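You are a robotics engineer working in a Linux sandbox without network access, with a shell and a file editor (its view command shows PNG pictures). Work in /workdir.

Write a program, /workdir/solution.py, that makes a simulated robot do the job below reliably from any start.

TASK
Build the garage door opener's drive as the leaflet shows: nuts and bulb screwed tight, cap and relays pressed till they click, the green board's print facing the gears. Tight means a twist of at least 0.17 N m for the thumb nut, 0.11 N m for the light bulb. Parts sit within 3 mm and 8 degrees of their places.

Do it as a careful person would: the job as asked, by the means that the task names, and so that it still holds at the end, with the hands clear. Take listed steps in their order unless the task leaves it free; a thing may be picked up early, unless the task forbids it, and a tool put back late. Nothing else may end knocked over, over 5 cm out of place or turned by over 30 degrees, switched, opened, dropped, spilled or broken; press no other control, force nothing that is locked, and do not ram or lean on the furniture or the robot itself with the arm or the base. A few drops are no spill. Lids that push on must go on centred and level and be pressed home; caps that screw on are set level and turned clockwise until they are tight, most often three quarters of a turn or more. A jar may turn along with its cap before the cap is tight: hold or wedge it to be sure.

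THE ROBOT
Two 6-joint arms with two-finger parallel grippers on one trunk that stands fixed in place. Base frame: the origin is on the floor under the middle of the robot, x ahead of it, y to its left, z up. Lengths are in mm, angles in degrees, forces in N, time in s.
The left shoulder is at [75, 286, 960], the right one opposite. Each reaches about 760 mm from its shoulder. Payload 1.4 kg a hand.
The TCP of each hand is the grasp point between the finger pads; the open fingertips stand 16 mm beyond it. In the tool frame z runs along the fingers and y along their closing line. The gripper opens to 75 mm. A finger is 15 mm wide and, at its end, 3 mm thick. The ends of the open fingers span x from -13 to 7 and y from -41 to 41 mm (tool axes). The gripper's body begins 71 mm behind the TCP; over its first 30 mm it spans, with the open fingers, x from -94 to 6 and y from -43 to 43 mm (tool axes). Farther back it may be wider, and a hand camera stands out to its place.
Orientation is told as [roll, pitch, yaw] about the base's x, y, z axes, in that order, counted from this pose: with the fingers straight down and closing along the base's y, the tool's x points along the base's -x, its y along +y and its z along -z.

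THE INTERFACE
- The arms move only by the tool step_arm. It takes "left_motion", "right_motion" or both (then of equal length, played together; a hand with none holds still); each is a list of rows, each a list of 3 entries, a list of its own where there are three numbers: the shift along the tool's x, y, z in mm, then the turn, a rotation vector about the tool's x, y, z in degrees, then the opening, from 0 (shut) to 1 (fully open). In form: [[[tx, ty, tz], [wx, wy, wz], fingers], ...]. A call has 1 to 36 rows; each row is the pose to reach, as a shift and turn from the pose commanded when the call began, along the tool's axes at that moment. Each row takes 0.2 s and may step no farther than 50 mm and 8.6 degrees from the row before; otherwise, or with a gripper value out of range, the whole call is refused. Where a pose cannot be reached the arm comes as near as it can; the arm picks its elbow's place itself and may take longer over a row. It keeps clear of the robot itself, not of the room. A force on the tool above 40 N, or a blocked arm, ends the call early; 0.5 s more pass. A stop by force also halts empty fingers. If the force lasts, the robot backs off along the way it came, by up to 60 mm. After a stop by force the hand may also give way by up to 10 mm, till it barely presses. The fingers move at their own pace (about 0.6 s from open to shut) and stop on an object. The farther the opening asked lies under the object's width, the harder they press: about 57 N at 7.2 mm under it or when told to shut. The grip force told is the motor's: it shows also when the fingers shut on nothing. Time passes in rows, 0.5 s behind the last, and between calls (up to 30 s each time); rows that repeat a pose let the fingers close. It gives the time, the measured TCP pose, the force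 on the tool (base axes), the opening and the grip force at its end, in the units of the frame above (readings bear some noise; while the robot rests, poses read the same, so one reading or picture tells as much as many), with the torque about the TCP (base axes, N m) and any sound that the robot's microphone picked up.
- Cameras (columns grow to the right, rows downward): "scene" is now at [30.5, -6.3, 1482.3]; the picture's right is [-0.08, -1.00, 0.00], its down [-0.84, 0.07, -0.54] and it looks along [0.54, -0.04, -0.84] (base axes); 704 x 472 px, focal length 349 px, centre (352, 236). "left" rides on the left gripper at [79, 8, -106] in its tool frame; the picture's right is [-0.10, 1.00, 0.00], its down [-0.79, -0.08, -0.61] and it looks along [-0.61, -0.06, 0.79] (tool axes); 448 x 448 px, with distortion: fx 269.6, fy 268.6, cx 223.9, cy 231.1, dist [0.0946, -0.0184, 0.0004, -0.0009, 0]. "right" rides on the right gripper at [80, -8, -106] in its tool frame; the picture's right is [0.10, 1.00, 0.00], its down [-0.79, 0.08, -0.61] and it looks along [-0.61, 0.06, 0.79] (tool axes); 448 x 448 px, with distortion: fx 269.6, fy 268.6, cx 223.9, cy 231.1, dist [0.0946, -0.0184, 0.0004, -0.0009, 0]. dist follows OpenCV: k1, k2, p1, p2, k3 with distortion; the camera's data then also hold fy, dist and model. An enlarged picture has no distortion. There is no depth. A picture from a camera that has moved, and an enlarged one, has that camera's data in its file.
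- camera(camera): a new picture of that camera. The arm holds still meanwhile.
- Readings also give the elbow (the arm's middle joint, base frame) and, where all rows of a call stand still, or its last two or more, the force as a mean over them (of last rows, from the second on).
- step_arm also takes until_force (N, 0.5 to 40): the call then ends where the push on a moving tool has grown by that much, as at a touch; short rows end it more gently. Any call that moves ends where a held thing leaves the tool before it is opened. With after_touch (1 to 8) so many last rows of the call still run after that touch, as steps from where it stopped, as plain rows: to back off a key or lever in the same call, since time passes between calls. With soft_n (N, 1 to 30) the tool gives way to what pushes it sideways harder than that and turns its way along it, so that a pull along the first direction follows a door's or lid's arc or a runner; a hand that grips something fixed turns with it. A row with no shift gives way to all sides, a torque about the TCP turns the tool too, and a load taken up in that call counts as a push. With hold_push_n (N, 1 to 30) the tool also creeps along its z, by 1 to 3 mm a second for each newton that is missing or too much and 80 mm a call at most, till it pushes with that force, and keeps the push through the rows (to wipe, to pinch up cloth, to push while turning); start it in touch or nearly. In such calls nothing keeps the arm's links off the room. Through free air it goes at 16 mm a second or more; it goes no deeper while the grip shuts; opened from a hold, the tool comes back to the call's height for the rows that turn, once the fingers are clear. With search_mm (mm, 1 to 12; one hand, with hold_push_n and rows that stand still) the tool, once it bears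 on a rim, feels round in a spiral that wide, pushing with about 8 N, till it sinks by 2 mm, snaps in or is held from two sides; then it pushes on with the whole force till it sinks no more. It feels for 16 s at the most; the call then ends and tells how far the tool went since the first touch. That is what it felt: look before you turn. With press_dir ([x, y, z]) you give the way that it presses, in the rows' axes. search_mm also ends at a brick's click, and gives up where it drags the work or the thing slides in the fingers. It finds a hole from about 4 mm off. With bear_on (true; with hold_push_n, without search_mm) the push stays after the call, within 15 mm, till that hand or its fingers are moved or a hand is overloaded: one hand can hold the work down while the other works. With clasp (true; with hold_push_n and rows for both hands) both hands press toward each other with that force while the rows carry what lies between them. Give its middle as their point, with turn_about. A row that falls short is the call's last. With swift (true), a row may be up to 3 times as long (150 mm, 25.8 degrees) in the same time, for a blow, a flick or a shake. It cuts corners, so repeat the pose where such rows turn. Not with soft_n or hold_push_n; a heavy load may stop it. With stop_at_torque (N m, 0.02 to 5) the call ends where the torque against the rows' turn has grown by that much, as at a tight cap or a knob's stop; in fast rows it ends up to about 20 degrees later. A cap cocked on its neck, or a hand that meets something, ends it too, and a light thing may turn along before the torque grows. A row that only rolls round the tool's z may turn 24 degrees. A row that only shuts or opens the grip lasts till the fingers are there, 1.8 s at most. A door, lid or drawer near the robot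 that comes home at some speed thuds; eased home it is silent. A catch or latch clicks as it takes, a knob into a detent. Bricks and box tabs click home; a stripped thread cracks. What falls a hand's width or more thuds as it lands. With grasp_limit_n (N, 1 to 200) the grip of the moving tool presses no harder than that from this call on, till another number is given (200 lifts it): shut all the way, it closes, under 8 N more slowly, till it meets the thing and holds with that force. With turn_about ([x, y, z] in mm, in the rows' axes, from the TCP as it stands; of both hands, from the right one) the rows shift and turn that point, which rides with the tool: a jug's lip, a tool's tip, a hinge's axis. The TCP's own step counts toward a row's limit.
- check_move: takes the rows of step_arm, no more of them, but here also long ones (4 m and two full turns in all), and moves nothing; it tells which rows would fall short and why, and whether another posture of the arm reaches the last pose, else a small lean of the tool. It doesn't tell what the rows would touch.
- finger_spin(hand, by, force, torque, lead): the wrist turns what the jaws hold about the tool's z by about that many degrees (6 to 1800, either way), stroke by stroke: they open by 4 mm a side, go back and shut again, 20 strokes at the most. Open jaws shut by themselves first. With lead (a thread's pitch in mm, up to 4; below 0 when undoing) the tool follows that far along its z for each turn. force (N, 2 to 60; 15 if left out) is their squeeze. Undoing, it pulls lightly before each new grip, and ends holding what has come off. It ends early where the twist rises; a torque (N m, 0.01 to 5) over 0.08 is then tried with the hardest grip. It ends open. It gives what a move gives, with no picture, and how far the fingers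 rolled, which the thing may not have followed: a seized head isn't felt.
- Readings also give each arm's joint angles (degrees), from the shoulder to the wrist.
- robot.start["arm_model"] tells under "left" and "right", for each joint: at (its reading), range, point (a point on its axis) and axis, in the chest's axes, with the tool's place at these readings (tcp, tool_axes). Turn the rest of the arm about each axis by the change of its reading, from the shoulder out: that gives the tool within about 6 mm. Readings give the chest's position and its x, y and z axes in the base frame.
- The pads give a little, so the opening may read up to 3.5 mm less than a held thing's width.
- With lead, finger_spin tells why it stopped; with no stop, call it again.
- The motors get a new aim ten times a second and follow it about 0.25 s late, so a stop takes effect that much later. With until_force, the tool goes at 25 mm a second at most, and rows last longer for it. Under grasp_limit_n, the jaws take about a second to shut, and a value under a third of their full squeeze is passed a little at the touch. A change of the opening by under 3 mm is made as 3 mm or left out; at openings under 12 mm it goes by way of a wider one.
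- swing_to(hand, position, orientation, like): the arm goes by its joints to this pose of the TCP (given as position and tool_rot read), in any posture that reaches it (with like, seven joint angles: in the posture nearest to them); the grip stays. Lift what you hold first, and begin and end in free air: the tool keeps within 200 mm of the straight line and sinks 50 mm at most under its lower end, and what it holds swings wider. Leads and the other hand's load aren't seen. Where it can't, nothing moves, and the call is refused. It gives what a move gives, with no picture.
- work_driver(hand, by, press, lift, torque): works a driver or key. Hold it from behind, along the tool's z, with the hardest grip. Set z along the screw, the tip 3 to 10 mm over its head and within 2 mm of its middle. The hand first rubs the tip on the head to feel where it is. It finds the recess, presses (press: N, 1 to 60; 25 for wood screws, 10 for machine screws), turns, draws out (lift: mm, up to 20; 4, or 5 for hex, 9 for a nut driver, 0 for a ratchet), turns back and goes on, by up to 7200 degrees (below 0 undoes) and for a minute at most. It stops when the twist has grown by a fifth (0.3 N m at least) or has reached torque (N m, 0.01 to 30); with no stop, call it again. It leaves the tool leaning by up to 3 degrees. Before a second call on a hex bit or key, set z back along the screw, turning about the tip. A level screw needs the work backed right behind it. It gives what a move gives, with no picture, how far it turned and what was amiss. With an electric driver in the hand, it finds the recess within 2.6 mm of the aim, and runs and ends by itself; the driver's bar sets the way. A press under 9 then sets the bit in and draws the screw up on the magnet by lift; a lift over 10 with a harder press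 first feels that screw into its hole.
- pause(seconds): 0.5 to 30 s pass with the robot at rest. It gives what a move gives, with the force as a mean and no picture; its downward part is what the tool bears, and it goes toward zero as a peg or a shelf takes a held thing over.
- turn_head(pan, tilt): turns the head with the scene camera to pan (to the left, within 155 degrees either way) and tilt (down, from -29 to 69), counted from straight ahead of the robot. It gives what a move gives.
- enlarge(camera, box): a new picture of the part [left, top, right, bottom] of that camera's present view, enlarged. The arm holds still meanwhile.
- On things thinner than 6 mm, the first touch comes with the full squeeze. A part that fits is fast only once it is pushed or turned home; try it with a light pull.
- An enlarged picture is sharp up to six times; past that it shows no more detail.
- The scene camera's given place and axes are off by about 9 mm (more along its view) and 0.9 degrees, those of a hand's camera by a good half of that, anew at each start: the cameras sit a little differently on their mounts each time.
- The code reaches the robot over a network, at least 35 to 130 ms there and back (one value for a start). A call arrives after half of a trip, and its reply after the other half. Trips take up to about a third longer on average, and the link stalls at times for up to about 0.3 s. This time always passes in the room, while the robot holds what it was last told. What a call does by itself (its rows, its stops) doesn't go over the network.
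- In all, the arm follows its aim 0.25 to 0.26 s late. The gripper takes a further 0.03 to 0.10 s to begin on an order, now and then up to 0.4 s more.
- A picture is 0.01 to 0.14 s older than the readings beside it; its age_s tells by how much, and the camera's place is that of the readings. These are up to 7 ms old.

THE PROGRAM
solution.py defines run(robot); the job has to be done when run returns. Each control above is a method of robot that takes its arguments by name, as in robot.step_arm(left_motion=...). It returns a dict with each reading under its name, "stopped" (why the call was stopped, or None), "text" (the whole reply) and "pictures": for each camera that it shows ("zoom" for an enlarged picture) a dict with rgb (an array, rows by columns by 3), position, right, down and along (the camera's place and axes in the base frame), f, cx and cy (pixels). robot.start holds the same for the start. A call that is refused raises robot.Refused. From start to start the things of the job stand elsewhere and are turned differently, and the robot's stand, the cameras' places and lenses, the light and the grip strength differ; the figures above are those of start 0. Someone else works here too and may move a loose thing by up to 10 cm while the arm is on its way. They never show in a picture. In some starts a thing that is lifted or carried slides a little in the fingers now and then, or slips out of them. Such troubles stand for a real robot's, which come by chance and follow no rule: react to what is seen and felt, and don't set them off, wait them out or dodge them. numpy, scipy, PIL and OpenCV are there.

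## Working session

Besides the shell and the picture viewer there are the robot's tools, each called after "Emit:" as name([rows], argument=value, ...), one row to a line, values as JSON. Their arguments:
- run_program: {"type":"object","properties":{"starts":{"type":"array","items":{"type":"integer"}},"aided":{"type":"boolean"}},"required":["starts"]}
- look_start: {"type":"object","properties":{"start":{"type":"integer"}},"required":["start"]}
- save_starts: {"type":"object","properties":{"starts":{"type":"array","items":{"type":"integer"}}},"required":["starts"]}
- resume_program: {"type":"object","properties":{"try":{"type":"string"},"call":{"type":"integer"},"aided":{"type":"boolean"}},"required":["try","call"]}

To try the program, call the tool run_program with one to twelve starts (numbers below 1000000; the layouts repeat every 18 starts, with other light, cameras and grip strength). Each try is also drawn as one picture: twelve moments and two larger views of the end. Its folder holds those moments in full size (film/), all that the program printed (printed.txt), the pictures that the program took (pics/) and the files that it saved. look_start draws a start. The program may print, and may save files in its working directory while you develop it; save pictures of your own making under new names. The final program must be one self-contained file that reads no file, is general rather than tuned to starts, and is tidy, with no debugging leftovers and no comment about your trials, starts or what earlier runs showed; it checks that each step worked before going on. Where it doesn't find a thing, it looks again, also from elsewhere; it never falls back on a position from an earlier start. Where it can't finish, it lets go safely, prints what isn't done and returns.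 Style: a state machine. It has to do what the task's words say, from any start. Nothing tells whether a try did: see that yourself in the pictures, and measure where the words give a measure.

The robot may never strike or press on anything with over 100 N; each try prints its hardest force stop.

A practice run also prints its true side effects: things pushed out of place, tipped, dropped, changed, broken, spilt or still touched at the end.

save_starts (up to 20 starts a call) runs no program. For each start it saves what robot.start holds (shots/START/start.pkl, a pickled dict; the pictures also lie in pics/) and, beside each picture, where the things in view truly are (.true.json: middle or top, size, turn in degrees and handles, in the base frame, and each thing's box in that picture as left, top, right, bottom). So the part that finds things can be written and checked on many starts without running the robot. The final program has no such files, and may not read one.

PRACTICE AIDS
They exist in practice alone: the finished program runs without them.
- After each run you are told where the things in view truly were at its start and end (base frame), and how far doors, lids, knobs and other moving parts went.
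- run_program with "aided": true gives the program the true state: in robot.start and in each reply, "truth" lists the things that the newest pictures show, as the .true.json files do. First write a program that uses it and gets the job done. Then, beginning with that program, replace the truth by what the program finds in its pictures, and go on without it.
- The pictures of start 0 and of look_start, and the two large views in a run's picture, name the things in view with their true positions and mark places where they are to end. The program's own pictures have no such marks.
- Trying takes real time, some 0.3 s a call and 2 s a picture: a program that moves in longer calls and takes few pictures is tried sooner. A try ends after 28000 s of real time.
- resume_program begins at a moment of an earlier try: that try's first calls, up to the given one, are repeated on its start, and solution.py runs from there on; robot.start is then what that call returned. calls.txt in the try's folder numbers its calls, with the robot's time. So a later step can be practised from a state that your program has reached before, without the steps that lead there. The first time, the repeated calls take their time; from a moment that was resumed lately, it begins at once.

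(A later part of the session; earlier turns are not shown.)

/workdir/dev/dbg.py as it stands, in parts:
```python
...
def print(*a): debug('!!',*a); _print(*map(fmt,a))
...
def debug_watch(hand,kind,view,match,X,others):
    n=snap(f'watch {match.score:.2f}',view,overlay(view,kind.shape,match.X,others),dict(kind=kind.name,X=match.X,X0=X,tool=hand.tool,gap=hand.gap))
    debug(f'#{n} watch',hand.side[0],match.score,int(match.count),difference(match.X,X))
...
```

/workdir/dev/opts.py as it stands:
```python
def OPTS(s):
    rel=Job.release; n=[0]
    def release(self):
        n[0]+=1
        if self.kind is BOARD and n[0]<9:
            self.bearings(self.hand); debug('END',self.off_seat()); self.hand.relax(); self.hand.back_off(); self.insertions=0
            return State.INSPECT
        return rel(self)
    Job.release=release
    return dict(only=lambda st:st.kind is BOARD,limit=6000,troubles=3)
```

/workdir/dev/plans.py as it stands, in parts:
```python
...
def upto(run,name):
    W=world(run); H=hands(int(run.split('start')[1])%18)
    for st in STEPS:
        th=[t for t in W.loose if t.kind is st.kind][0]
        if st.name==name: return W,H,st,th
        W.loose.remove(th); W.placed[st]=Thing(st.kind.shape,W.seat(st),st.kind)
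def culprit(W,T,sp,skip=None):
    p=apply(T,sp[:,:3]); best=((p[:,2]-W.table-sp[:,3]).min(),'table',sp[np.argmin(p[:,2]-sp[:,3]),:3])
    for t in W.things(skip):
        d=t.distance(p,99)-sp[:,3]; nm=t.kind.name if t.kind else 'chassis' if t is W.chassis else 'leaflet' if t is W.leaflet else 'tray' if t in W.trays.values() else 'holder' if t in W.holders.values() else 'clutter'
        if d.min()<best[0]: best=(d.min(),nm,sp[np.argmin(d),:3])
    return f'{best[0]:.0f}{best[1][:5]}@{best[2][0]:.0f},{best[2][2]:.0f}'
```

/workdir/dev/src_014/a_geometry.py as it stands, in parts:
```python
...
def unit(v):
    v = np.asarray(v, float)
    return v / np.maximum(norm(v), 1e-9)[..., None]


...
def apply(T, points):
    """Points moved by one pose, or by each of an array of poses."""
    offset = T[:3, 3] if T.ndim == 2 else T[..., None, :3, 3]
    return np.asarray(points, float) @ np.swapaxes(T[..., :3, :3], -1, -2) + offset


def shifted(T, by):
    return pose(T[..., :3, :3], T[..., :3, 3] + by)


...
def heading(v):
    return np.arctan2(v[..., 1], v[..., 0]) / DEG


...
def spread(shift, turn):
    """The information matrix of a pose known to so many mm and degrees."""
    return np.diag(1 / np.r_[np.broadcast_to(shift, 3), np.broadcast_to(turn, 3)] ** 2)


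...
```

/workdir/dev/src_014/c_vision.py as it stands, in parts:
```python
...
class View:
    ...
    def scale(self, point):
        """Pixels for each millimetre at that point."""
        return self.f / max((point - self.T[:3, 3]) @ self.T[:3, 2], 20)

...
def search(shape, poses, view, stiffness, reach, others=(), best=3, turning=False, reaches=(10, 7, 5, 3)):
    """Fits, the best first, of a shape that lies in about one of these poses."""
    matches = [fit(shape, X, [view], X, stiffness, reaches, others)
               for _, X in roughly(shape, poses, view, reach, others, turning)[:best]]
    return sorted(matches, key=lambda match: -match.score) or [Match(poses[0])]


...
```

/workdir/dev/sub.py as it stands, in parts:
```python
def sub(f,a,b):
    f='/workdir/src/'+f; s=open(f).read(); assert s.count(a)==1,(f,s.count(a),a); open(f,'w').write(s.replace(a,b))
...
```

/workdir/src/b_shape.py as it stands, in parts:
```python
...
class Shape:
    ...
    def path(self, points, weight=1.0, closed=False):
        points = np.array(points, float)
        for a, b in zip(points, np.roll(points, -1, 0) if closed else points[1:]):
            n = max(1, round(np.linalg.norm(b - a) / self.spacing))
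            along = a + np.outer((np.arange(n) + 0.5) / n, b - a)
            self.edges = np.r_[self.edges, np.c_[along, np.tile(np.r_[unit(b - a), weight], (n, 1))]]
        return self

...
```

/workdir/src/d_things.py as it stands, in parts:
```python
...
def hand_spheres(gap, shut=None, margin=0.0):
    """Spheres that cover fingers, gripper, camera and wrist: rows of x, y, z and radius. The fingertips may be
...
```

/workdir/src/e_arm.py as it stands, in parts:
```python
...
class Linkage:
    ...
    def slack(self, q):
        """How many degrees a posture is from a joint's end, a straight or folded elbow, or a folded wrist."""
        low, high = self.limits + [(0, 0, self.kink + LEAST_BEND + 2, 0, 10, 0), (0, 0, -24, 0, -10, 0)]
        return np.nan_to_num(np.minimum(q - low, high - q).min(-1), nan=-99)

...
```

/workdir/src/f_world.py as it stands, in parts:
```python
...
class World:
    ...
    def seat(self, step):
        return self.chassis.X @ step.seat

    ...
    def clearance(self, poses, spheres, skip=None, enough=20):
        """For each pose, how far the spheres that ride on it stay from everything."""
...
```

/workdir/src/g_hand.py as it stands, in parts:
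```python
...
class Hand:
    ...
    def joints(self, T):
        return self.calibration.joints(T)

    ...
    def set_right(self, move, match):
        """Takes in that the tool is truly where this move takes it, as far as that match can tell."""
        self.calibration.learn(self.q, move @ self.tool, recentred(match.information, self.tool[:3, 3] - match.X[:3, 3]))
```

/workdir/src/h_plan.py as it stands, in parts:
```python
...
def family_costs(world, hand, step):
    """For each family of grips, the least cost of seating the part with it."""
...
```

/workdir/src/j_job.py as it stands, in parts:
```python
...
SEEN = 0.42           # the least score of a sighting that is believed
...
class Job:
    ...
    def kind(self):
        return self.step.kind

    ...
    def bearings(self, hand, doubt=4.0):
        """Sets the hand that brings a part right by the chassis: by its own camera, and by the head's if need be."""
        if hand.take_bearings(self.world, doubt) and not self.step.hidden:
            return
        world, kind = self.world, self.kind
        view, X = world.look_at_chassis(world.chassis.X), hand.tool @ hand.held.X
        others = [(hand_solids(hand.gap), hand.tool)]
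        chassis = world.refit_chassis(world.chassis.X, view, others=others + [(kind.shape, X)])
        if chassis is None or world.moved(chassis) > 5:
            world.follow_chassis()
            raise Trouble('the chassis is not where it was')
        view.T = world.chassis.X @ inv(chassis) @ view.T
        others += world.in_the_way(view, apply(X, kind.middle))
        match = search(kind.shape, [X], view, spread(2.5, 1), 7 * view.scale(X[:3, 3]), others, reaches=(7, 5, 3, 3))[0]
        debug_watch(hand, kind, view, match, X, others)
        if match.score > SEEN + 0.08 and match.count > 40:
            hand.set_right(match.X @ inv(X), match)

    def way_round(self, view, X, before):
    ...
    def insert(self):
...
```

```bash
cd /workdir; cat src/d_things.py; cat dev/plans.py dev/ld.py dev/lc.sh; grep -n "^def \|^class \|^[A-Z_]* =" src/a_geometry.py src/b_shape.py; ls /tmp/W_*.pkl
```

```text
# ---------------------------------------------------------------------------------------------
# The kit. Parts have their origin in the middle of their underside; the chassis has it on the
# bench, with x toward the motor and y toward the board
# ---------------------------------------------------------------------------------------------
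FLOOR = 6.8
BOSS, STUB, CUP, SOCKET = (-45.0, -4.9), (-45.1, -51.8), (26.1, -52.1), (-99.1, 60.5)
STUDS, RELAY_SOCKETS = [(-89.2, -4.8), (-1.0, -4.9)], [(72.15, -52.3), (106.15, -52.3)]
GUIDES = [(-54.2, 72.3), (4.3, 72.3)]
TRAY_TOP = 12.0


def chassis_shape():
    shape = Shape(2.5).box((-125, -85, 0), (125, 85, FLOOR), 0)
    for side in (-1, 1):
        shape.path([(-122, 85 * side, FLOOR), (122, 85 * side, FLOOR)], 0.5)
        shape.box((124 * side - 1, -85, 0), (124 * side + 1, 85, 13.6), 0)
        shape.path([(125 * side, -85, 13.6), (125 * side, 85, 13.6)], 0.4)
    shape.path([(-113.4, -75, 7), (-63.2, -75, 7), (-63.2, -48.9, 7), (-113.4, -48.9, 7)], 0.7, closed=True)
    motor = [(31.9, 30.7, 0.6), (31.9, 44.2, 0), (36, 44.2, 0.6), (36, 96.6, 0.6), (31.9, 96.6, 0), (31.9, 110.1, 0.6)]
    shape.lathe(motor, (0, 34.9, 46.3), EX).box((44.7, 10.4, FLOOR), (96, 54.2, 20), 0.4)
    shape.spacing = 1.5
    shape.lathe([(4.4, -24, 0), (4.4, 30.7, 0)], (0, 34.9, 46.3), EX).tube((-64, 34.9, 46.3), 38, 9.5, 0, EX)
    shape.box((-75.9, 27.9, FLOOR), (-69.3, 41, 54.6), 0.7)
    for at, outer, inner, top in ((BOSS, 14.86, 9.96, 24.2), (CUP, 20.8, 18, 25.8), (SOCKET, 17, 13.4, 35.15)):
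        shape.lathe([(outer, FLOOR, 1), (outer, top, 1)], (*at, 0), bore=inner).ring((*at, top), inner)
    for at in STUDS:
        shape.lathe([(3.9, FLOOR, 1), (3.9, 95.8, 0), (2.9, 97, 1)], (*at, 0))
    shape.lathe([(6.9, FLOOR, 1), (6.9, 39.5, 1), (3.85, 39.5, 0), (3.85, 62.7, 0), (2.8, 63.9, 1)], (*STUB, 0))
    for x, y in RELAY_SOCKETS:
        shape.box((x - 13.66, y - 16.6, FLOOR), (x + 13.66, y + 16.6, 14.2), 0.7)
        for side in (-1, 1):
            shape.box((x + 12.08 * side - 1.58, y - 13.5, 12), (x + 12.08 * side + 1.58, y + 13.5, 21.6), 0)
            shape.box((x - 10.5, y + 15.05 * side - 1.55, 12), (x + 10.5, y + 15.05 * side + 1.55, 21.6), 0)
            shape.path([(x + 13.66 * side, y - 13.5, 21.6), (x + 13.66 * side, y + 13.5, 21.6)])
            shape.path([(x - 10.5, y + 16.6 * side, 21.6), (x + 10.5, y + 16.6 * side, 21.6)])
    for x, y in GUIDES:
        shape.box((x - 4.1, y - 4.1, FLOOR), (x + 4.1, y + 4.1, 32.6), 0.6)
    return shape


def tray_shape(side, slab=True, holders=True):
    """A tray's slab with the blocks that parts rest on, its holders, or both."""
    shape = Shape(4)
    if slab:
        shape.box((-110, -120, 0), (110, 120, TRAY_TOP), 0.6)
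        for x in (-62, -18) if side == 'left' else ():
            shape.box((x - 5, -18, TRAY_TOP), (x + 5, 18, 21), 0)
    shape.spacing = 2
    if holders and side == 'left':
        shape.lathe([(13, TRAY_TOP, 0.5), (13, 29, 0.5)], (-72, 84, 0), bore=6.5)
        for x in (0.5, 72.5):
            shape.lathe([(4.6, TRAY_TOP, 0), (4.6, 21.3, 1)], (x, -84.5, 0))
    elif holders:
        shape.lathe([(20.7, TRAY_TOP, 0.5), (20.7, 27.8, 1)], (78.4, 84.6, 0), bore=14)
        for x, y in itertools.product((-27.2, 27.2), (79.9, 88.6)):
            shape.box((x - 4.6, y - 2.4, TRAY_TOP), (x + 4.6, y + 2.4, 36), 0.3)
    return shape


CHASSIS = chassis_shape()
LEAFLET = Shape(6).box((-214, 0, 0), (214, 3, 303), 0).path(
    [(-214, 0, 0), (214, 0, 0), (214, 0, 303), (-214, 0, 303)], closed=True)
LEAFLET_LEAN = turns(0, -31)
GRIP_POINT = np.array([-0.5, 0.0, 9.0])


def tilts(*rings):
    """Orientations with the axis tilted: each ring gives a tilt and in how many directions."""
    return [rot(level(360 * k / count) * tilt) for tilt, count in rings for k in range(count)]


def yawed(step, span, *faces):
    return [turns(2, yaw) @ face for yaw in np.arange(0, span, step) for face in faces or [np.eye(3)]]


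EITHER_END = tilts((0, 1), (180, 1))
LEANING = tilts((24, 8), (44, 12), (70, 12), (110, 12), (150, 10))


class Kind:
    """A kind of part. It may rest on a flat surface or lean on something. A grip is its azimuth, the width
    there, its point or height on the axis, and a cost. The part fits its place after any turn by spin, and its
    edges repeat after a turn by pitch."""
    face = EZ

    def __init__(self, name, colour, count, shape, grips, rests=EITHER_END, leans=LEANING, spin=15, pitch=0,
                 reversible=False, squeeze=200):
        self.name, self.colour, self.count, self.shape, self.grips = name, colour, count, shape, grips
        self.rests, self.leans, self.pitch, self.reversible, self.squeeze = rests, leans, pitch, reversible, squeeze
        self.round = spin < 90
        self.spins = self.spin(np.arange(0, 360, spin))
        skin = np.concatenate(list(shape.hulls()))
        self.height, self.width = skin[:, 2].max(), 2 * norm(skin[:, :2]).max()
        self.middle = EZ * self.height / 2
        self.skin = shape.edges[::max(1, len(shape.edges) // 120), :3]

    @property
    def flip(self):
        return pose(turns(0, 180), 2 * self.middle)

    @staticmethod
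    def spin(degrees):
        return pose(turns(2, degrees))

    def at(self, R, middle):
        """The pose with this orientation and this middle."""
        return pose(R, middle - R @ self.middle)

    def slant(self, view, X):
        """The cosine of the angle at which the part's face is seen."""
        return unit(apply(inv(X), view.T[:3, 3]) - self.middle) @ self.face

    def telling(self, view, X):
        """How surely a picture shows that the part is this way round (up to 1) or the other (down to -1)."""
        return np.clip((abs(self.slant(view, X)) - 0.15) / 0.45, 0, 1)

    def ways(self, X):
        """The poses that come to the same."""
        return np.array([X, X @ self.flip][:1 + self.reversible])

    def sightings(self, poses, view, stiffness, reach, others):
        """Like search, also trying the teeth at other turns."""
        reaches = (10, 7, 5, 3) if view.steady else (16, 11, 7, 5, 3)
        matches = search(self.shape, poses, view, stiffness, reach, others, best=4, reaches=reaches)
        if self.pitch:
            poses = [match.X @ self.spin(self.pitch * k / 4) for match in matches[:2] for k in range(4)]
            matches += search(self.shape, poses, view, stiffness, 4, others, reaches=reaches[-4:])
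        return sorted(matches, key=lambda match: -match.evidence)


class Marked(Kind):
    """A part whose outline is much the same either way round; only a mark on its face tells."""

    def telling(self, view, X):
        weight, facing = super().telling(view, X), self.slant(view, X) > 0
        if weight == 0:
            return 0.0
        shown = np.clip(self.mark(view, X if facing else X @ self.flip), -0.8, 1)
        debug('mark', self.slant(view, X), shown)
        return weight * (shown if facing else -shown)


class Board(Marked):
    """The printed side carries pieces that are not green."""
    face = -EY
    PIECES = np.array([[(x, -7.6, z) for x in (11, 14, 17) for z in (12, 15, 18)]])
    PLAIN = np.array([[(x, -0.8, z) for x in (-12, -4, 4) for z in (35.5, 37.5, 39.5)]])

    @property
    def flip(self):
        return self.spin(180)

    def mark(self, view, X):
        redness = view.tones()[..., 0].copy()
        pieces, plain = (np.median(view.sample(redness, apply(X, grid))) for grid in (self.PIECES, self.PLAIN))
        return (pieces - plain - 0.15) / 0.1


class Relay(Marked):
    """The top carries a label with a fine rim."""
    LABEL = np.array([6.5, 9.0])

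    def mark(self, view, X):
        top, axes = apply(X, 2 * self.middle), X[:3, :2].T
        near, grain, far = np.array([
            [line_contrast(view, top + side * self.LABEL[k] * axes[k], (self.LABEL[1 - k] - 2) * axes[1 - k], axes[k])
             for k in (0, 1)] for side in (-1, 0, 1)])
        debug('label', np.sort([*near, *far]) * 100, grain * 100)
        return 2 * np.log(np.sort([*near, *far])[2] / (0.012 + 1.5 * grain.mean()) + 1e-3)


class Capacitor(Marked):
    """The top carries pins; the bottom is smooth."""
    DISC = np.array([[(x, y, 61.3) for x in np.arange(-15, 15.1, 0.5)] for y in np.arange(-15, 15.1, 0.5)])

    @property
    def flip(self):
        return pose(turns(0, 180), 61 * EZ)

    def mark(self, view, X):
        tones = view.sample(view.tones(), apply(X, self.DISC)) * (2, 2, 1)
        detail = norm(cv2.GaussianBlur(tones, (0, 0), 1) - cv2.GaussianBlur(tones, (0, 0), 3))
        return 2 * np.log(np.percentile(detail[norm(self.DISC[..., :2]) < 10.5], 97) / 0.07 + 1e-3)


def turned_part(profile, bore=0.0, mouths=(), spacing=1.2):
    shape = Shape(spacing).lathe(profile, bore=bore)
    for radius, height in mouths:
        shape.ring(height * EZ, radius)
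    return shape


def gear_shape(count, root, tip, rim, hub, height, bore):
    hub = turned_part([(hub, rim, 0.6), (hub, height, 1)], bore, [(bore + 0.1, 0), (bore + 0.1, height)])
    return hub.teeth(count, root, tip, 0, rim, bore)


def plate_shape():
    shape = Shape(1.5).box((-59, -16, 0), (59, 16, 5))
    for (x, radius), z in itertools.product(((-44.1, 4.7), (0, 10), (44.1, 4.7)), (0, 5)):
        shape.ring((x, 0, z), radius)
    return shape


def board_shape():
    shape = Shape(1.5).box((-30, -0.8, 0), (30, 0.8, 56))
    shape.box((7, -7.6, 7.5), (21, -0.8, 21.2), 0.8).box((-19, -3.5, 9), (3, -0.8, 19), 0.4)
    shape.box((-19, -2.5, 24.7), (-9, -0.8, 31.6), 0.4).tube((12.8, -0.8, 28.6), 4, 3.6, 0, -EY)
    shape.path([(-14.4, -0.9, 49.4), (-14.4, -0.9, 42.5), (-9.4, -0.9, 42.5)])
    return shape.path([(6.3, -0.9, 49.4), (6.3, -0.9, 42.5)])


def bulb_shape():
    neck = [(9.6, 0, 0.7), (13.2, 3.7, 0), (13.2, 21.9, 0.7), (15.86, 32, 0), (19.5, 41.8, 0)]
    return turned_part(neck, spacing=1.5).ball(53.07, 22.5, -30)


BUSHING = Kind(
    'bushing', 'orange', 2,
    turned_part([(9, 0, 1), (9.5, 0.5, 0.5), (9.5, 12.5, 0.6), (13, 12.5, 1), (13, 16.6, 0.5), (12.5, 17.1, 1)], 6.5,
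                [(7.15, 0), (7.35, 17.1)]),
    [(0, 26, 16, 0), (0, 26, 18.5, 1), (0, 19, 2, 1), (0, 19, -0.5, 2)], EITHER_END + tilts((74, 18)))
SHAFT = Kind(
    'shaft', 'light', 1,
    turned_part([(4.9, 0, 1.5), (6, 1.1, 0.5), (6, 20.4, 0.5), (9, 20.4, 1), (9, 30.4, 1), (6, 30.4, 1), (6, 102.5, 1),
                 (4.45, 104, 1.5)], spacing=1.5),
    [(0, 12, 80, 0), (0, 12, 94, 0.5), (0, 12, 48, 1)], tilts((0, 1), (92, 36)), tilts((6, 4), (82, 24)))
DRIVE_GEAR = Kind(
    'drive gear', 'light', 1, gear_shape(32, 26.1, 29, 14.1, 12.5, 28.1, 6.4),
    [(0, 25, 26.5, 0), (0, 25, 28.5, 1), (0, 58, 3, 4)], leans=tilts((19, 12), (90, 12), (145, 12)), pitch=11.25)
LIMIT_GEAR = Kind(
    'limit gear', 'orange', 1, gear_shape(18, 14.1, 17, 10, 8.5, 21.8, 4.25),
    [(0, 17, 22.5, 0), (0, 34, 11, 3), (0, 34, 1, 4)], pitch=20)
SPROCKET = Kind(
    'sprocket', 'dark', 1, gear_shape(8, 14.1, 20, 4.1, 10.8, 16, 6.55), [(0, 21.6, 17, 0), (0, 40, -1, 6)], pitch=45)
SPACER = Kind(
    'spacer', 'dark', 2, turned_part([(7.95, 0, 1), (7.95, 70, 1)], 4.4, [(4.4, 0), (4.4, 70)], 1.5),
    [(0, 16, 60, 0), (0, 16, 45, 1), (0, 16, 20, 2)], tilts((0, 1), (90, 30)), tilts((78, 24)), reversible=True)
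PLATE = Kind(
    'plate', 'blue', 1, plate_shape(), [(0, 32, 5, 0), (0, 32, 7, 1), (0, 32, (-42, 0, 5), 8), (0, 32, (42, 0, 5), 8)], yawed(7.5, 180), yawed(15, 360, turns(1, 7)),
    spin=180, reversible=True)
NUT = Kind(
    'thumb nut', 'light', 2,
    turned_part([(8, 0, 1), (8, 4, 0.6)], 4.3, [(5, 0), (4.6, 14)]).teeth(24, 11.5, 12.5, 4, 14, 4.3, pointed=True),
    [(0, 25, 12.5, 0), (0, 25, 16, 1.5), (0, 25, 3, 1.5)], EITHER_END + tilts((90, 18)), pitch=15)
CAP = Kind(
    'cap', 'red', 1, turned_part([(10, 0, 1), (10, 9, 0.5), (10, 11.5, 1), (8, 13.55, 1)], mouths=[(6.3, 0)]),
    [(0, 20, 13, 0), (0, 20, 15.5, 1.5), (0, 20, 1, 0.5), (0, 20, -2, 2)], EITHER_END + tilts((90, 18)))
BOARD = Board(
    'board', 'green', 1, board_shape(), 
    [(azimuth, 60, height, cost) for azimuth in (90, 270) for height, cost in ((47, 0), (36, 1), (15, 3))]
    + [(azimuth, 1.6, (x, 0, 50), 2 + abs(x) / 10) for azimuth in (0, 180) for x in (-18, 0, 18)],
    yawed(12, 360), yawed(20, 360, turns(0, -90)), spin=360)
CAPACITOR = Capacitor(
    'capacitor', 'light', 1,
    turned_part([(16, 0, 1), (17.5, 1.5, 1), (17.5, 59.3, 0.7), (16.3, 60, 0), (16.3, 61.3, 1)], spacing=1.5).tube(
        61.3 * EZ, 8, 0.1, widest=8),
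    [(0, 35, 48, 0), (0, 35, 32, 0.5), (0, 35, 16, 1)], tilts((0, 1), (90, 30)), tilts((20, 8), (74, 20), (106, 20)))
RELAY = Relay(
    'relay', 'yellow', 2, Shape().bevelled_box((-10, -13, 0), (10, 13, 30), 1.2),
    [(azimuth, width, height, cost) for azimuth, width in ((0, 26), (90, 20))
     for height, cost in ((23, 0), (28, 1), (7, 0.5), (2, 1.5))],
    yawed(15, 180, turns(1, 90), turns(0, 90), np.eye(3)),
    yawed(20, 360, turns(1, 66), turns(0, 25) @ turns(1, 90)), spin=180)
BULB = Kind(
    'bulb', 'light', 1, bulb_shape(), [(0, 45, 53, 0), (0, 26.4, 12, 2)], tilts((0, 1), (79, 30)),
    tilts((10, 5), (66, 16), (92, 16)), squeeze=25)
KINDS = [PLATE, BOARD, RELAY, CAP, LIMIT_GEAR, BUSHING, DRIVE_GEAR, BULB, CAPACITOR, SPACER, SPROCKET, SHAFT, NUT]


class Step:
    """A part and its seat in the chassis. The fit is close from entry mm over the seat on, and from clear mm up
    the part can move sideways. One that is pressed (with click N at most) or screwed home first comes to rest so
    high. A hidden seat lies behind the gears for the camera of the hand that brings the part."""

    def __init__(self, name, kind, at, height, entry, clear=0.0, rest=0.0, click=0, thread=None, hidden=False):
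        self.name, self.kind, self.seat, self.hidden = name, kind, pose(at=(*at, height)), hidden
        self.entry, self.clear, self.rest, self.click, self.thread = entry, max(clear, entry), rest, click, thread


Thread = collections.namedtuple('Thread', 'lead tight squeeze')     # mm a turn, N m, N
NUT_THREAD, BULB_THREAD = Thread(1.25, 0.17, 44), Thread(3.6, 0.11, 14)
STEPS = [
    Step('lower bushing', BUSHING, BOSS, 12.0, 12.3),
    Step('shaft', SHAFT, BOSS, 8.8, 20.4),
    Step('limit gear', LIMIT_GEAR, STUB, 39.7, 24.2),
    Step('drive gear', DRIVE_GEAR, BOSS, 39.5, 73.3),
    Step('first spacer', SPACER, STUDS[0], FLOOR, 90.2),
    Step('second spacer', SPACER, STUDS[1], FLOOR, 90.2),
    Step('plate', PLATE, BOSS, 76.8, 20.2, clear=36.0),
    Step('upper bushing', BUSHING, BOSS, 69.3, 43.5),
    Step('first thumb nut', NUT, STUDS[0], 81.8, 15.2, rest=8.0, thread=NUT_THREAD),
    Step('second thumb nut', NUT, STUDS[1], 81.8, 15.2, rest=8.0, thread=NUT_THREAD),
    Step('sprocket', SPROCKET, BOSS, 86.4, 26.4),
    Step('cap', CAP, BOSS, 102.5, 10.3, rest=4.0, click=17),
    Step('board', BOARD, np.mean(GUIDES, 0), FLOOR, 25.8, hidden=True),
    Step('capacitor', CAPACITOR, CUP, FLOOR, 19.0),
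    Step('first relay', RELAY, RELAY_SOCKETS[0], 15.4, 6.2, rest=2.0, click=27),
    Step('second relay', RELAY, RELAY_SOCKETS[1], 15.4, 6.2, rest=2.0, click=27),
    Step('bulb', BULB, SOCKET, 16.4, 18.8, rest=9.5, thread=BULB_THREAD, hidden=True),
]


# ---------------------------------------------------------------------------------------------
# The hand, in the tool's axes
# ---------------------------------------------------------------------------------------------
FULLY_OPEN = 75.0
FINGER = np.array([  # z, the back edge's x, and how far the inner and outer face lie beyond the pad
    (16, -4, 0.5, 2.5), (14.5, -6.3, 0.15, 2.75), (-13, -30.2, 1.1, 7.8), (-45, -56, 3, 21.3), (-65, -72, 3, 27.5)])
FINGER_FRONT = 6.5
FINGERTIP = np.array([4.0, 0.0, 16.0])


def finger_section(z):
    return [np.interp(-z, -FINGER[:, 0], column) for column in FINGER[:, 1:].T]


def finger_outline():
    """Edges of the open fingers as the hand's camera sees them."""
    shape = Shape(1.0)
    for side in (-1, 1):
        def corners(*points):
            return [(x, side * (FULLY_OPEN / 2 + y), z) for x, y, z in points]
        shape.path(corners(*[(FINGER_FRONT, outer, z) for z, _, _, outer in FINGER[1:]]))
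        shape.path(corners((-6.3, 0.15, 14.5), (-36.75, 1.4, -20.5)))
        shape.path(corners((5, 0.75, 16), (-4, 0.55, 16)), 3)
        shape.path(corners((FINGER_FRONT, 0.3, 0), (FINGER_FRONT, 3.05, -45)), 0.3)
    return shape


def finger_solids(gap):
    """What hides things from the hand's camera."""
    shape = Shape().box((-100, -70, -100), (8, 70, -60), 0)
    levels = [16.5, 9, 0, -12, -26, -42, -60]
    for side, (far, near) in itertools.product((-1, 1), zip(levels, levels[1:])):
        back, _, outer = finger_section(near)
        low, high = sorted([side * (gap / 2 + 0.6), side * (gap / 2 + outer + 1)])
        shape.box((back - 0.5, low, near), (FINGER_FRONT + 0.5, high, far), 0)
    return shape


def hand_solids(gap):
    """What hides things from other cameras."""
    return finger_solids(gap).box((68, -18, -128), (94, 18, -100), 0).tube((-44, 0, -290), 190, 48)


def hand_spheres(gap, shut=None, margin=0.0):
    """Spheres that cover fingers, gripper, camera and wrist: rows of x, y, z and radius. The fingertips may be
    covered at a second gap as well, and the body with a margin."""
    rows = [(x, y, -88, 22) for x in (-76, -44, -12) for y in (-40, 0, 40)]
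    rows += [(-44, 0, -130, 45), (-44, 0, -180, 45), (-44, 0, -240, 52), (84, 0, -112, 26), (45, 0, -125, 18)]
    for side, z in itertools.product((-1, 1), (14.5, 10, 4.5, -2, -10, -20, -33, -48, -63)):
        back, inner, outer = finger_section(z)
        radius = max(1.5, (outer - inner) / 2)
        count = int(np.clip((FINGER_FRONT - back) / (2.2 * radius), 3, 5))
        for x in np.linspace(back + 0.8 * radius, FINGER_FRONT - 0.8 * radius, count):
            rows.append((x, side * (gap / 2 + inner + radius), z, radius))
            if shut is not None and z > 5:
                rows.append((x, side * (shut / 2 + inner + radius), z, radius))
    rows = np.array(rows)
    rows[:, 3] += np.interp(rows[:, 2], (-90, -20), (margin, 0))
    return rows
from fake import *
class R: pass
def hands(s):
    r=R(); r.start=pickle.load(open(f'/workdir/shots/{s}/start.pkl','rb')); return [Hand(r,'left'),Hand(r,'right')]
def world(run):
    f=f'/tmp/W_{run}.pkl'; W=World(Fake(run)); W.turn_head(0,57); W.find_fixtures()
    if os.path.exists(f): W.loose=[Thing(KINDS[k].shape,X,KINDS[k]) for k,X in pickle.load(open(f,'rb'))]
    else: W.review(True); W.find_parts({k:k.count for k in KINDS},W.views,W.look_at); pickle.dump([(KINDS.index(t.kind),t.X) for t in W.loose],open(f,'wb')); report(W,int(run.split('start')[1]))
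    return W
if __name__=='__main__':
  for run in sys.argv[1:]:
    W=world(run); H=hands(int(run.split('start')[1])%18); out=[]; t=time.process_time()
    for st in STEPS:
        P=Plan(W,H,st); c=[(P.pick(t,H),t) for t in W.loose if t.kind is st.kind]
        if c:
            p,th=min(c,key=lambda a:a[0].cost); W.loose.remove(th)
            if p.cost<9: pass
            elif p.cost<NEVER: out.append(f"{st.name[-7:]}:{p.hand.side[0]}{P.grips.lean[p.family]}{'' if P.seating[p.hand][p.family]<p.cost else 'H'}={p.cost:.0f}")
            else: out.append(f"{st.name}:NEVER(seat {P.seating[H[0]].min():.0f},{P.seating[H[1]].min():.0f} pick {[len(P.picks(h,th,None)) for h in H]})")
        if c and min(viewpoint(W,h,th,[])[0] for h in H)>8: out.append('view%.0f'%min(viewpoint(W,h,th,[])[0] for h in H))
        if st.thread:
            try: k=plan_stroke(W,H,st); out.append(f'<{k.hand.side[0]}{np.ptp(k.angles):.0f}@{angle(-k.G[:3,2],EZ):.0f}>')
            except Trouble: out.append('<NOSTROKE>')
        W.placed[st]=Thing(st.kind.shape,W.seat(st),st.kind)
    print(run,round(time.process_time()-t),' '.join(out))
def upto(run,name):
    W=world(run); H=hands(int(run.split('start')[1])%18)
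    for st in STEPS:
        th=[t for t in W.loose if t.kind is st.kind][0]
        if st.name==name: return W,H,st,th
        W.loose.remove(th); W.placed[st]=Thing(st.kind.shape,W.seat(st),st.kind)
def culprit(W,T,sp,skip=None):
    p=apply(T,sp[:,:3]); best=((p[:,2]-W.table-sp[:,3]).min(),'table',sp[np.argmin(p[:,2]-sp[:,3]),:3])
    for t in W.things(skip):
        d=t.distance(p,99)-sp[:,3]; nm=t.kind.name if t.kind else 'chassis' if t is W.chassis else 'leaflet' if t is W.leaflet else 'tray' if t in W.trays.values() else 'holder' if t in W.holders.values() else 'clutter'
        if d.min()<best[0]: best=(d.min(),nm,sp[np.argmin(d),:3])
    return f'{best[0]:.0f}{best[1][:5]}@{best[2][0]:.0f},{best[2][2]:.0f}'
import os,sys
os.makedirs('/tmp/w',exist_ok=True); sys.path.insert(0,'/workdir/dev'); os.chdir('/tmp/w')
from prog import *
from mont import mont
class _R:
    start=None; Refused=RuntimeError
def state(run,call):
    job,st=load_state(Counted(_R()),f'/workdir/runs/{run}/st/{call}.pkl'); return job
def dbgp(run,n): return pickle.load(open(f'/workdir/runs/{run}/dbg/{n:03d}.pkl','rb'))
import builtins,json
from PIL import Image
def pic_of(run,n,steady=False):
    r=f'/workdir/runs/{run}'; d=dbgp(run,n); calls=[int(l.split()[0]) for l in open(r+'/calls.txt') if 'enlarge' in l]; P=sorted(glob.glob(r+'/pics/*_zoom.png'),key=lambda p:int(os.path.basename(p).split('_')[0]))
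    f=dict(zip(calls[::-1],P[::-1]))[d['pic']]; p=json.load(open(f[:-4]+'.json')); p['rgb']=np.array(Image.open(f).convert('RGB')); v=View(p,steady); v.T=d['T']; return d,v
def crop(v,P,mm,size=350,gamma=1.0,items=()):
    uv=v.project(P[None])[0]; r=mm*v.scale(P); k=size/(2*r)
    M=np.array([[k,0,-(uv[0]-r)*k],[0,k,-(uv[1]-r)*k]]); im=np.uint8(255*(cv2.warpAffine(v.rgb,M,(size,size),flags=cv2.INTER_CUBIC)/255)**gamma)
    for sh,X in items:
        for u in seen_edges(sh,X,v,most=5000)[1]: cv2.circle(im,tuple(np.rint((M@np.r_[u,1])*8).astype(int)),6,(255,0,255),-1,cv2.LINE_AA,3)
    return im
def sheet(ims,cols,f='/tmp/m.png'):
    ims=list(ims)+[0*ims[0]]*(-len(ims)%cols); cv2.imwrite(f,np.vstack([np.hstack(ims[i:i+cols]) for i in range(0,len(ims),cols)])[...,::-1])
def label(im,t): cv2.putText(im,t,(3,14),0,.45,(255,255,0),1); return im
print=builtins.print
#!/bin/bash
# lc.sh run fromcall tocall : compact log excerpt by call number
grep -vE 'TEXT stops so far: [0-9]*(, the hardest at [0-9]+ N)?$' /workdir/runs/$1/log.txt | awk -v a=$2 -v b=$3 '/^[A-Z_]+ .*call=/{split($(NF-1),x,"=");c=x[2]+0} c>=a&&c<=b' | sed -E 's/ cpu=.*//; s/^([A-Z_]+) .* t=[0-9]+ call=/\1@/; s/ entry [0-9.]+//; s/(bearings . [0-9.]+ [0-9]+) \[([^ ]+ [^ ]+ [^ ]+).*/\1 [\2]/; s/ \[0.00 0.00 0.00\]//; s/^ +//; s/^(stroke [0-9.]+ \[[^]]*\]).*/\1/; s/TEXT stops so far[^\/]*\/ //; s/; the commanded pose.*//' | cut -c1-130 | awk '/^[A-Z_]+@/{printf "\n%s ",$0;next}{printf "| %s ",$0}'; echo
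src/a_geometry.py:5:DEG = np.pi / 180
src/a_geometry.py:6:FINGERS_DOWN = np.diag([-1.0, 1.0, -1.0])
src/a_geometry.py:9:def norm(v):
src/a_geometry.py:13:def unit(v):
src/a_geometry.py:18:def cross(a, b):
src/a_geometry.py:23:def rot(vector):
src/a_geometry.py:28:def rotvec(R):
src/a_geometry.py:35:def turns(axis, degrees):
src/a_geometry.py:47:def pose(R=np.eye(3), at=(0, 0, 0)):
src/a_geometry.py:53:def inv(T):
src/a_geometry.py:58:def apply(T, points):
src/a_geometry.py:64:def shifted(T, by):
src/a_geometry.py:68:def turned(T, vector, about):
src/a_geometry.py:74:def nudged(T, step):
src/a_geometry.py:79:def difference(A, B):
src/a_geometry.py:84:def angle(a, b):
src/a_geometry.py:88:def arc(a, b):
src/a_geometry.py:96:def heading(v):
src/a_geometry.py:100:def level(bearing):
src/a_geometry.py:105:def wrap(degrees, period=360):
src/a_geometry.py:109:def aim(bearing, lean, roll=0.0):
src/a_geometry.py:114:def from_rpy(rpy):
src/a_geometry.py:118:def to_rpy(R):
src/a_geometry.py:123:def spread(shift, turn):
src/a_geometry.py:128:def recentred(information, arm):
src/a_geometry.py:135:def in_axes(information, R):
src/b_shape.py:4:class Shape:
/tmp/W_008_start0.pkl
/tmp/W_008_start1.pkl
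/tmp/W_008_start2.pkl
/tmp/W_008_start3.pkl
/tmp/W_008_start4.pkl
/tmp/W_008_start5.pkl
/tmp/W_008_start6.pkl
/tmp/W_008_start7.pkl
/tmp/W_008_start8.pkl
/tmp/W_011_start10.pkl
/tmp/W_011_start11.pkl
/tmp/W_011_start12.pkl
/tmp/W_011_start13.pkl
/tmp/W_011_start14.pkl
/tmp/W_011_start15.pkl
/tmp/W_011_start16.pkl
/tmp/W_011_start17.pkl
/tmp/W_011_start9.pkl
```

```bash
cd /workdir/dev; export OMP_NUM_THREADS=1; python - <<'E'
from sub import *
sub('j_job.py',"""        match = search(kind.shape, [X], view, spread(2.5, 1), 7 * view.scale(X[:3, 3]), others, reaches=(7, 5, 3, 3))[0]
        debug_watch(hand, kind, view, match, X, others)
        if match.score > SEEN + 0.08 and match.count > 40:
            hand.set_right(match.X @ inv(X), match)
""","""        ray = np.r_[unit(X[:3, 3] - view.T[:3, 3]), 0, 0, 0]
        stiffness, across = spread(2.5, 1) + 100 * np.outer(ray, ray), np.eye(6) - np.outer(ray, ray)
        match = search(kind.shape, [X], view, stiffness, 7 * view.scale(X[:3, 3]), others, reaches=(7, 5, 3, 3))[0]
        debug_watch(hand, kind, view, match, X, others)
        if match.score > SEEN + 0.08 and match.count > 40:
            match.information = across @ match.information @ across
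            hand.set_right(match.X @ inv(X), match)
""")
E
cat sub.py; echo 'def OPTS(s): return dict(only=None,limit=12000,troubles=3)' > opts.py
(python -u plans.py 008_start0 008_start1 008_start2 008_start3 008_start4 008_start5 008_start6 008_start7 008_start8 > /tmp/pl1.txt 2>&1 &) ; python -u plans.py 011_start9 011_start10 011_start11 011_start12 011_start13 011_start14 011_start15 011_start16 011_start17 > /tmp/pl2.txt 2>&1; sleep 20; cat /tmp/pl1.txt /tmp/pl2.txt
```

```text
def sub(f,a,b):
    f='/workdir/src/'+f; s=open(f).read(); assert s.count(a)==1,(f,s.count(a),a); open(f,'w').write(s.replace(a,b))
def between(f,a,b,new):
    f='/workdir/src/'+f; s=open(f).read(); assert s.count(a)==1,(f,s.count(a),a); i=s.index(a); j=s.index(b,i) if b else len(s); open(f,'w').write(s[:i]+new+s[j:])
008_start0 39 bushing:l30=13 plate:l40H=24 bushing:l30=13 <l105@30> <r120@40> board:r40=24 t relay:r50=12 d relay:r90H=18 bulb:r120H=15 <l60@40>
008_start1 45 bushing:l170H=28 <l135@0> umb nut:r40=9 <l135@0> board:r40H=42 pacitor:r100H=13 t relay:r-90H=17 d relay:r90H=18 bulb:r120H=13 <l135@10>
008_start2 39 bushing:l30=13 plate:l-30=16 bushing:l160H=27 <l120@50> umb nut:r70=9 <r120@30> cap:r150H=17 board:r30H=34 t relay:r50=11 d relay:r-50=14 bulb:r50=17 <l30@40>
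008_start3 25 bushing:l20=12 bushing:l30=13 <l135@30> <r120@40> board:r40=11 t relay:l120H=20 d relay:r50=26 bulb:r120H=22 <l75@30>
008_start4 27 bushing:l60=15 <l135@10> <l135@10> board:r50=31 t relay:r-90H=17 d relay:r130H=18 bulb:r-90H=19 <l135@30>
008_start5 23 bushing:r20=11 plate:l50H=24 bushing:l40=14 <r90@30> <r135@20> board:r40H=31 t relay:r-50=14 d relay:r90H=28 <r30@40>
008_start6 22 bushing:l30=13 bushing:l30=13 <l120@30> <r105@40> board:NEVER(seat 1000,1000 pick [0, 72]) t relay:r50=12 d relay:r110H=29 bulb:r-80H=49 <l45@30>
008_start7 29 bushing:r20=11 ve gear:l150H=17 plate:l50H=24 bushing:l40=14 <r105@30> <r135@10> board:r30=22 t relay:r100H=19 d relay:r-80H=20 <r45@30>
008_start8 23 bushing:l30=13 bushing:l-50=20 <l120@40> <r135@20> board:r30H=29 t relay:r50=11 d relay:r110H=23 <l45@40>
011_start9 40 <l135@0> <l135@0> board:r60H=41 t relay:r-90H=17 d relay:r100H=20 bulb:r60=9 <l135@0>
011_start10 40 ve gear:l170H=18 bushing:l170H=27 <l135@10> <l135@30> board:r30H=47 t relay:r90H=19 d relay:r90H=19 bulb:r130H=23 <l105@30>
011_start11 35 bushing:l30=13 bushing:l30=13 <l120@30> <r120@40> cap:r160H=19 board:r10H=84 t relay:r50=11 d relay:r100H=24 bulb:r50=17 <l45@30>
011_start12 25 bushing:l30=13 bushing:l30=13 <l135@40> <r135@10> board:r30H=28 t relay:r90H=28 d relay:r-50=14 <l60@30>
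011_start13 28 bushing:l0=9 bushing:l170H=28 <l135@10> umb nut:r50=9 <l120@30> board:r30H=55 pacitor:r-50=12 t relay:r50=14 d relay:r50=11 bulb:r30H=39 <l120@30>
011_start14 27 bushing:l0=9 bushing:l-10=11 <l135@10> <l135@30> board:r-10H=53 t relay:r90H=18 d relay:r100H=19 bulb:r20H=37 <l120@30>
011_start15 32 bushing:l30=13 plate:l-30=11 bushing:l160H=27 <l120@40> umb nut:r-80H=22 <r120@40> board:r40=14 t relay:r100H=21 d relay:r100H=27 bulb:r50=17 <l45@40>
011_start16 26 bushing:l30=13 plate:l40H=24 bushing:l30=13 <l105@30> <r135@40> board:r30=24 t relay:r90H=18 d relay:r90H=18 bulb:r50=17 <l60@40>
011_start17 30 bushing:l-10=12 <l135@10> <l135@30> cap:r150H=18 board:r20H=52 t relay:r100H=16 d relay:r-80H=20 bulb:r110H=16 <l90@30>
```

```bash
cd /workdir/dev; export OMP_NUM_THREADS=1; cat > /tmp/b.py <<'E'
import sys; sys.path.insert(0,'/workdir/dev')
from plans import *
for run in ['008_start6','011_start11','011_start13','011_start14','011_start17','008_start1','008_start0']:
    W,H,st,th=upto(run,'board'); g=grips_of(BOARD)
    print(run,'chassis',W.chassis.X[:3,3],heading(W.chassis.X[:3,0]),'leaflet',W.leaflet.X[:3,3],heading(W.leaflet.X[:3,0]))
    for h in H:
        c=family_costs(W,h,st); o=[k for k in np.argsort(c) if g.square[k]][:4]
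        print('  ',h.side,[(round(c[k]),g.lean[k],g.width[k],tuple(np.round(apply(g.G[k,0],GRIP_POINT)))) for k in o])
    if run in('008_start6','011_start11'):
      for h in H:
        for k in np.flatnonzero(g.square&(abs(g.lean)<=80)):
            T=W.seat(st)@g.G[k,0]; sl=[h.linkage.slack(h.joints(shifted(T,l*EZ))) for l in (0,48)]
            if min(sl)>-3:
                sp=hand_spheres(g.width[k]+6,g.width[k],margin=5)
                cl=W.clearance(T[None],sp)[0]
                if cl>-8: print('     ',h.side[0],g.lean[k],g.width[k],np.round(apply(g.G[k,0],GRIP_POINT)),np.round(sl),culprit(W,T,sp),culprit(W,shifted(T,12*EZ),sp),culprit(W,shifted(T,48*EZ),sp))
E
python /tmp/b.py
```

```text
008_start6 chassis [550.46 -15.73 733.56] -84.68559926930949 leaflet [790.13 -72.19 720.08] -89.42877920187428
   left [(1000, np.int64(-170), np.float64(60.0), (np.float64(0.0), np.float64(0.0), np.float64(47.0))), (1000, np.int64(-90), np.float64(60.0), (np.float64(0.0), np.float64(0.0), np.float64(47.0))), (1000, np.int64(-170), np.float64(60.0), (np.float64(0.0), np.float64(0.0), np.float64(47.0))), (1000, np.int64(-90), np.float64(60.0), (np.float64(0.0), np.float64(0.0), np.float64(47.0)))]
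   right [(1000, np.int64(-170), np.float64(60.0), (np.float64(0.0), np.float64(0.0), np.float64(47.0))), (1000, np.int64(-90), np.float64(60.0), (np.float64(0.0), np.float64(0.0), np.float64(47.0))), (1000, np.int64(-170), np.float64(60.0), (np.float64(0.0), np.float64(0.0), np.float64(47.0))), (1000, np.int64(-90), np.float64(60.0), (np.float64(0.0), np.float64(0.0), np.float64(47.0)))]
      l 40 60.0 [ 0.  0. 36.] [ 5. -2.] -4cap@-12,-88 2cap@-12,-88 27chass@5,14
      l -60 1.6 [-18.   0.  50.] [-0. -0.] -5chass@-51,-48 7chass@-51,-48 33plate@-44,-88
011_start11 chassis [543.6  -19.66 728.82] -89.78637551598722 leaflet [ 782.26 -130.57  715.34] -91.62898262737866
   left [(29, np.int64(40), np.float64(60.0), (np.float64(0.0), np.float64(0.0), np.float64(36.0))), (1000, np.int64(-170), np.float64(60.0), (np.float64(0.0), np.float64(0.0), np.float64(47.0))), (1000, np.int64(-160), np.float64(60.0), (np.float64(0.0), np.float64(0.0), np.float64(47.0))), (1000, np.int64(-90), np.float64(60.0), (np.float64(0.0), np.float64(0.0), np.float64(47.0)))]
   right [(1000, np.int64(-170), np.float64(60.0), (np.float64(0.0), np.float64(0.0), np.float64(47.0))), (1000, np.int64(-90), np.float64(60.0), (np.float64(0.0), np.float64(0.0), np.float64(47.0))), (1000, np.int64(-170), np.float64(60.0), (np.float64(0.0), np.float64(0.0), np.float64(47.0))), (1000, np.int64(-90), np.float64(60.0), (np.float64(0.0), np.float64(0.0), np.float64(47.0)))]
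      l 40 60.0 [ 0.  0. 47.] [8. 2.] 2cap@-12,-88 11cap@-12,-88 32cap@84,-112
      l 40 60.0 [ 0.  0. 36.] [9. 4.] -4cap@-12,-88 2cap@-12,-88 27chass@5,14
      r 40 60.0 [ 0.  0. 36.] [ 4. -3.] -4cap@-12,-88 2cap@-12,-88 27chass@5,14
011_start13 chassis [525.96  67.72 745.42] -86.13464005956773 leaflet [774.03  27.19 732.64] -85.20277718885187
   left [(1, np.int64(30), np.float64(60.0), (np.float64(0.0), np.float64(0.0), np.float64(47.0))), (6, np.int64(40), np.float64(60.0), (np.float64(0.0), np.float64(0.0), np.float64(47.0))), (7, np.int64(30), np.float64(60.0), (np.float64(0.0), np.float64(0.0), np.float64(36.0))), (16, np.int64(-50), np.float64(1.6), (np.float64(0.0), np.float64(0.0), np.float64(50.0)))]
   right [(1000, np.int64(-170), np.float64(60.0), (np.float64(0.0), np.float64(0.0), np.float64(47.0))), (1000, np.int64(-90), np.float64(60.0), (np.float64(0.0), np.float64(0.0), np.float64(47.0))), (1000, np.int64(-170), np.float64(60.0), (np.float64(0.0), np.float64(0.0), np.float64(47.0))), (1000, np.int64(-90), np.float64(60.0), (np.float64(0.0), np.float64(0.0), np.float64(47.0)))]
011_start14 chassis [515.08  47.21 735.64] -87.72213436229691 leaflet [713.48 156.16 735.09] -89.60310473921156
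   left [(1, np.int64(30), np.float64(60.0), (np.float64(0.0), np.float64(0.0), np.float64(47.0))), (6, np.int64(40), np.float64(60.0), (np.float64(0.0), np.float64(0.0), np.float64(47.0))), (7, np.int64(30), np.float64(60.0), (np.float64(0.0), np.float64(0.0), np.float64(36.0))), (13, np.int64(60), np.float64(1.6), (np.float64(0.0), np.float64(0.0), np.float64(50.0)))]
   right [(1000, np.int64(-170), np.float64(60.0), (np.float64(0.0), np.float64(0.0), np.float64(47.0))), (1000, np.int64(-90), np.float64(60.0), (np.float64(0.0), np.float64(0.0), np.float64(47.0))), (1000, np.int64(-170), np.float64(60.0), (np.float64(0.0), np.float64(0.0), np.float64(47.0))), (1000, np.int64(-90), np.float64(60.0), (np.float64(0.0), np.float64(0.0), np.float64(47.0)))]
011_start17 chassis [511.17  30.66 725.6 ] -98.16697363054519 leaflet [712.15  55.   726.85] -93.87279314879889
   left [(1, np.int64(30), np.float64(60.0), (np.float64(0.0), np.float64(0.0), np.float64(47.0))), (6, np.int64(40), np.float64(60.0), (np.float64(0.0), np.float64(0.0), np.float64(47.0))), (7, np.int64(30), np.float64(60.0), (np.float64(0.0), np.float64(0.0), np.float64(36.0))), (21, np.int64(40), np.float64(60.0), (np.float64(0.0), np.float64(0.0), np.float64(36.0)))]
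   right [(25, np.int64(50), np.float64(1.6), (np.float64(18.0), np.float64(0.0), np.float64(50.0))), (59, np.int64(60), np.float64(1.6), (np.float64(18.0), np.float64(0.0), np.float64(50.0))), (1000, np.int64(-170), np.float64(60.0), (np.float64(0.0), np.float64(0.0), np.float64(47.0))), (1000, np.int64(-90), np.float64(60.0), (np.float64(0.0), np.float64(0.0), np.float64(47.0)))]
008_start1 chassis [483.33 140.3  727.14] -85.57897406080487 leaflet [666.02  80.62 727.32] -94.28481699548144
   left [(0, np.int64(20), np.float64(60.0), (np.float64(0.0), np.float64(0.0), np.float64(47.0))), (1, np.int64(30), np.float64(60.0), (np.float64(0.0), np.float64(0.0), np.float64(47.0))), (6, np.int64(20), np.float64(60.0), (np.float64(0.0), np.float64(0.0), np.float64(36.0))), (6, np.int64(40), np.float64(60.0), (np.float64(0.0), np.float64(0.0), np.float64(47.0)))]
   right [(1000, np.int64(-170), np.float64(60.0), (np.float64(0.0), np.float64(0.0), np.float64(47.0))), (1000, np.int64(-90), np.float64(60.0), (np.float64(0.0), np.float64(0.0), np.float64(47.0))), (1000, np.int64(-170), np.float64(60.0), (np.float64(0.0), np.float64(0.0), np.float64(47.0))), (1000, np.int64(-90), np.float64(60.0), (np.float64(0.0), np.float64(0.0), np.float64(47.0)))]
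008_start0 chassis [515.15  -6.43 735.09] -116.5304286417918 leaflet [688.84 -23.34 735.47] -88.86278063982697
   left [(6, np.int64(40), np.float64(60.0), (np.float64(0.0), np.float64(0.0), np.float64(47.0))), (21, np.int64(40), np.float64(60.0), (np.float64(0.0), np.float64(0.0), np.float64(36.0))), (1000, np.int64(-130), np.float64(60.0), (np.float64(0.0), np.float64(0.0), np.float64(47.0))), (1000, np.int64(140), np.float64(60.0), (np.float64(0.0), np.float64(0.0), np.float64(47.0)))]
   right [(13, np.int64(40), np.float64(1.6), (np.float64(18.0), np.float64(0.0), np.float64(50.0))), (19, np.int64(50), np.float64(1.6), (np.float64(18.0), np.float64(0.0), np.float64(50.0))), (20, np.int64(40), np.float64(1.6), (np.float64(0.0), np.float64(0.0), np.float64(50.0))), (36, np.int64(40), np.float64(1.6), (np.float64(-18.0), np.float64(0.0), np.float64(50.0)))]
```

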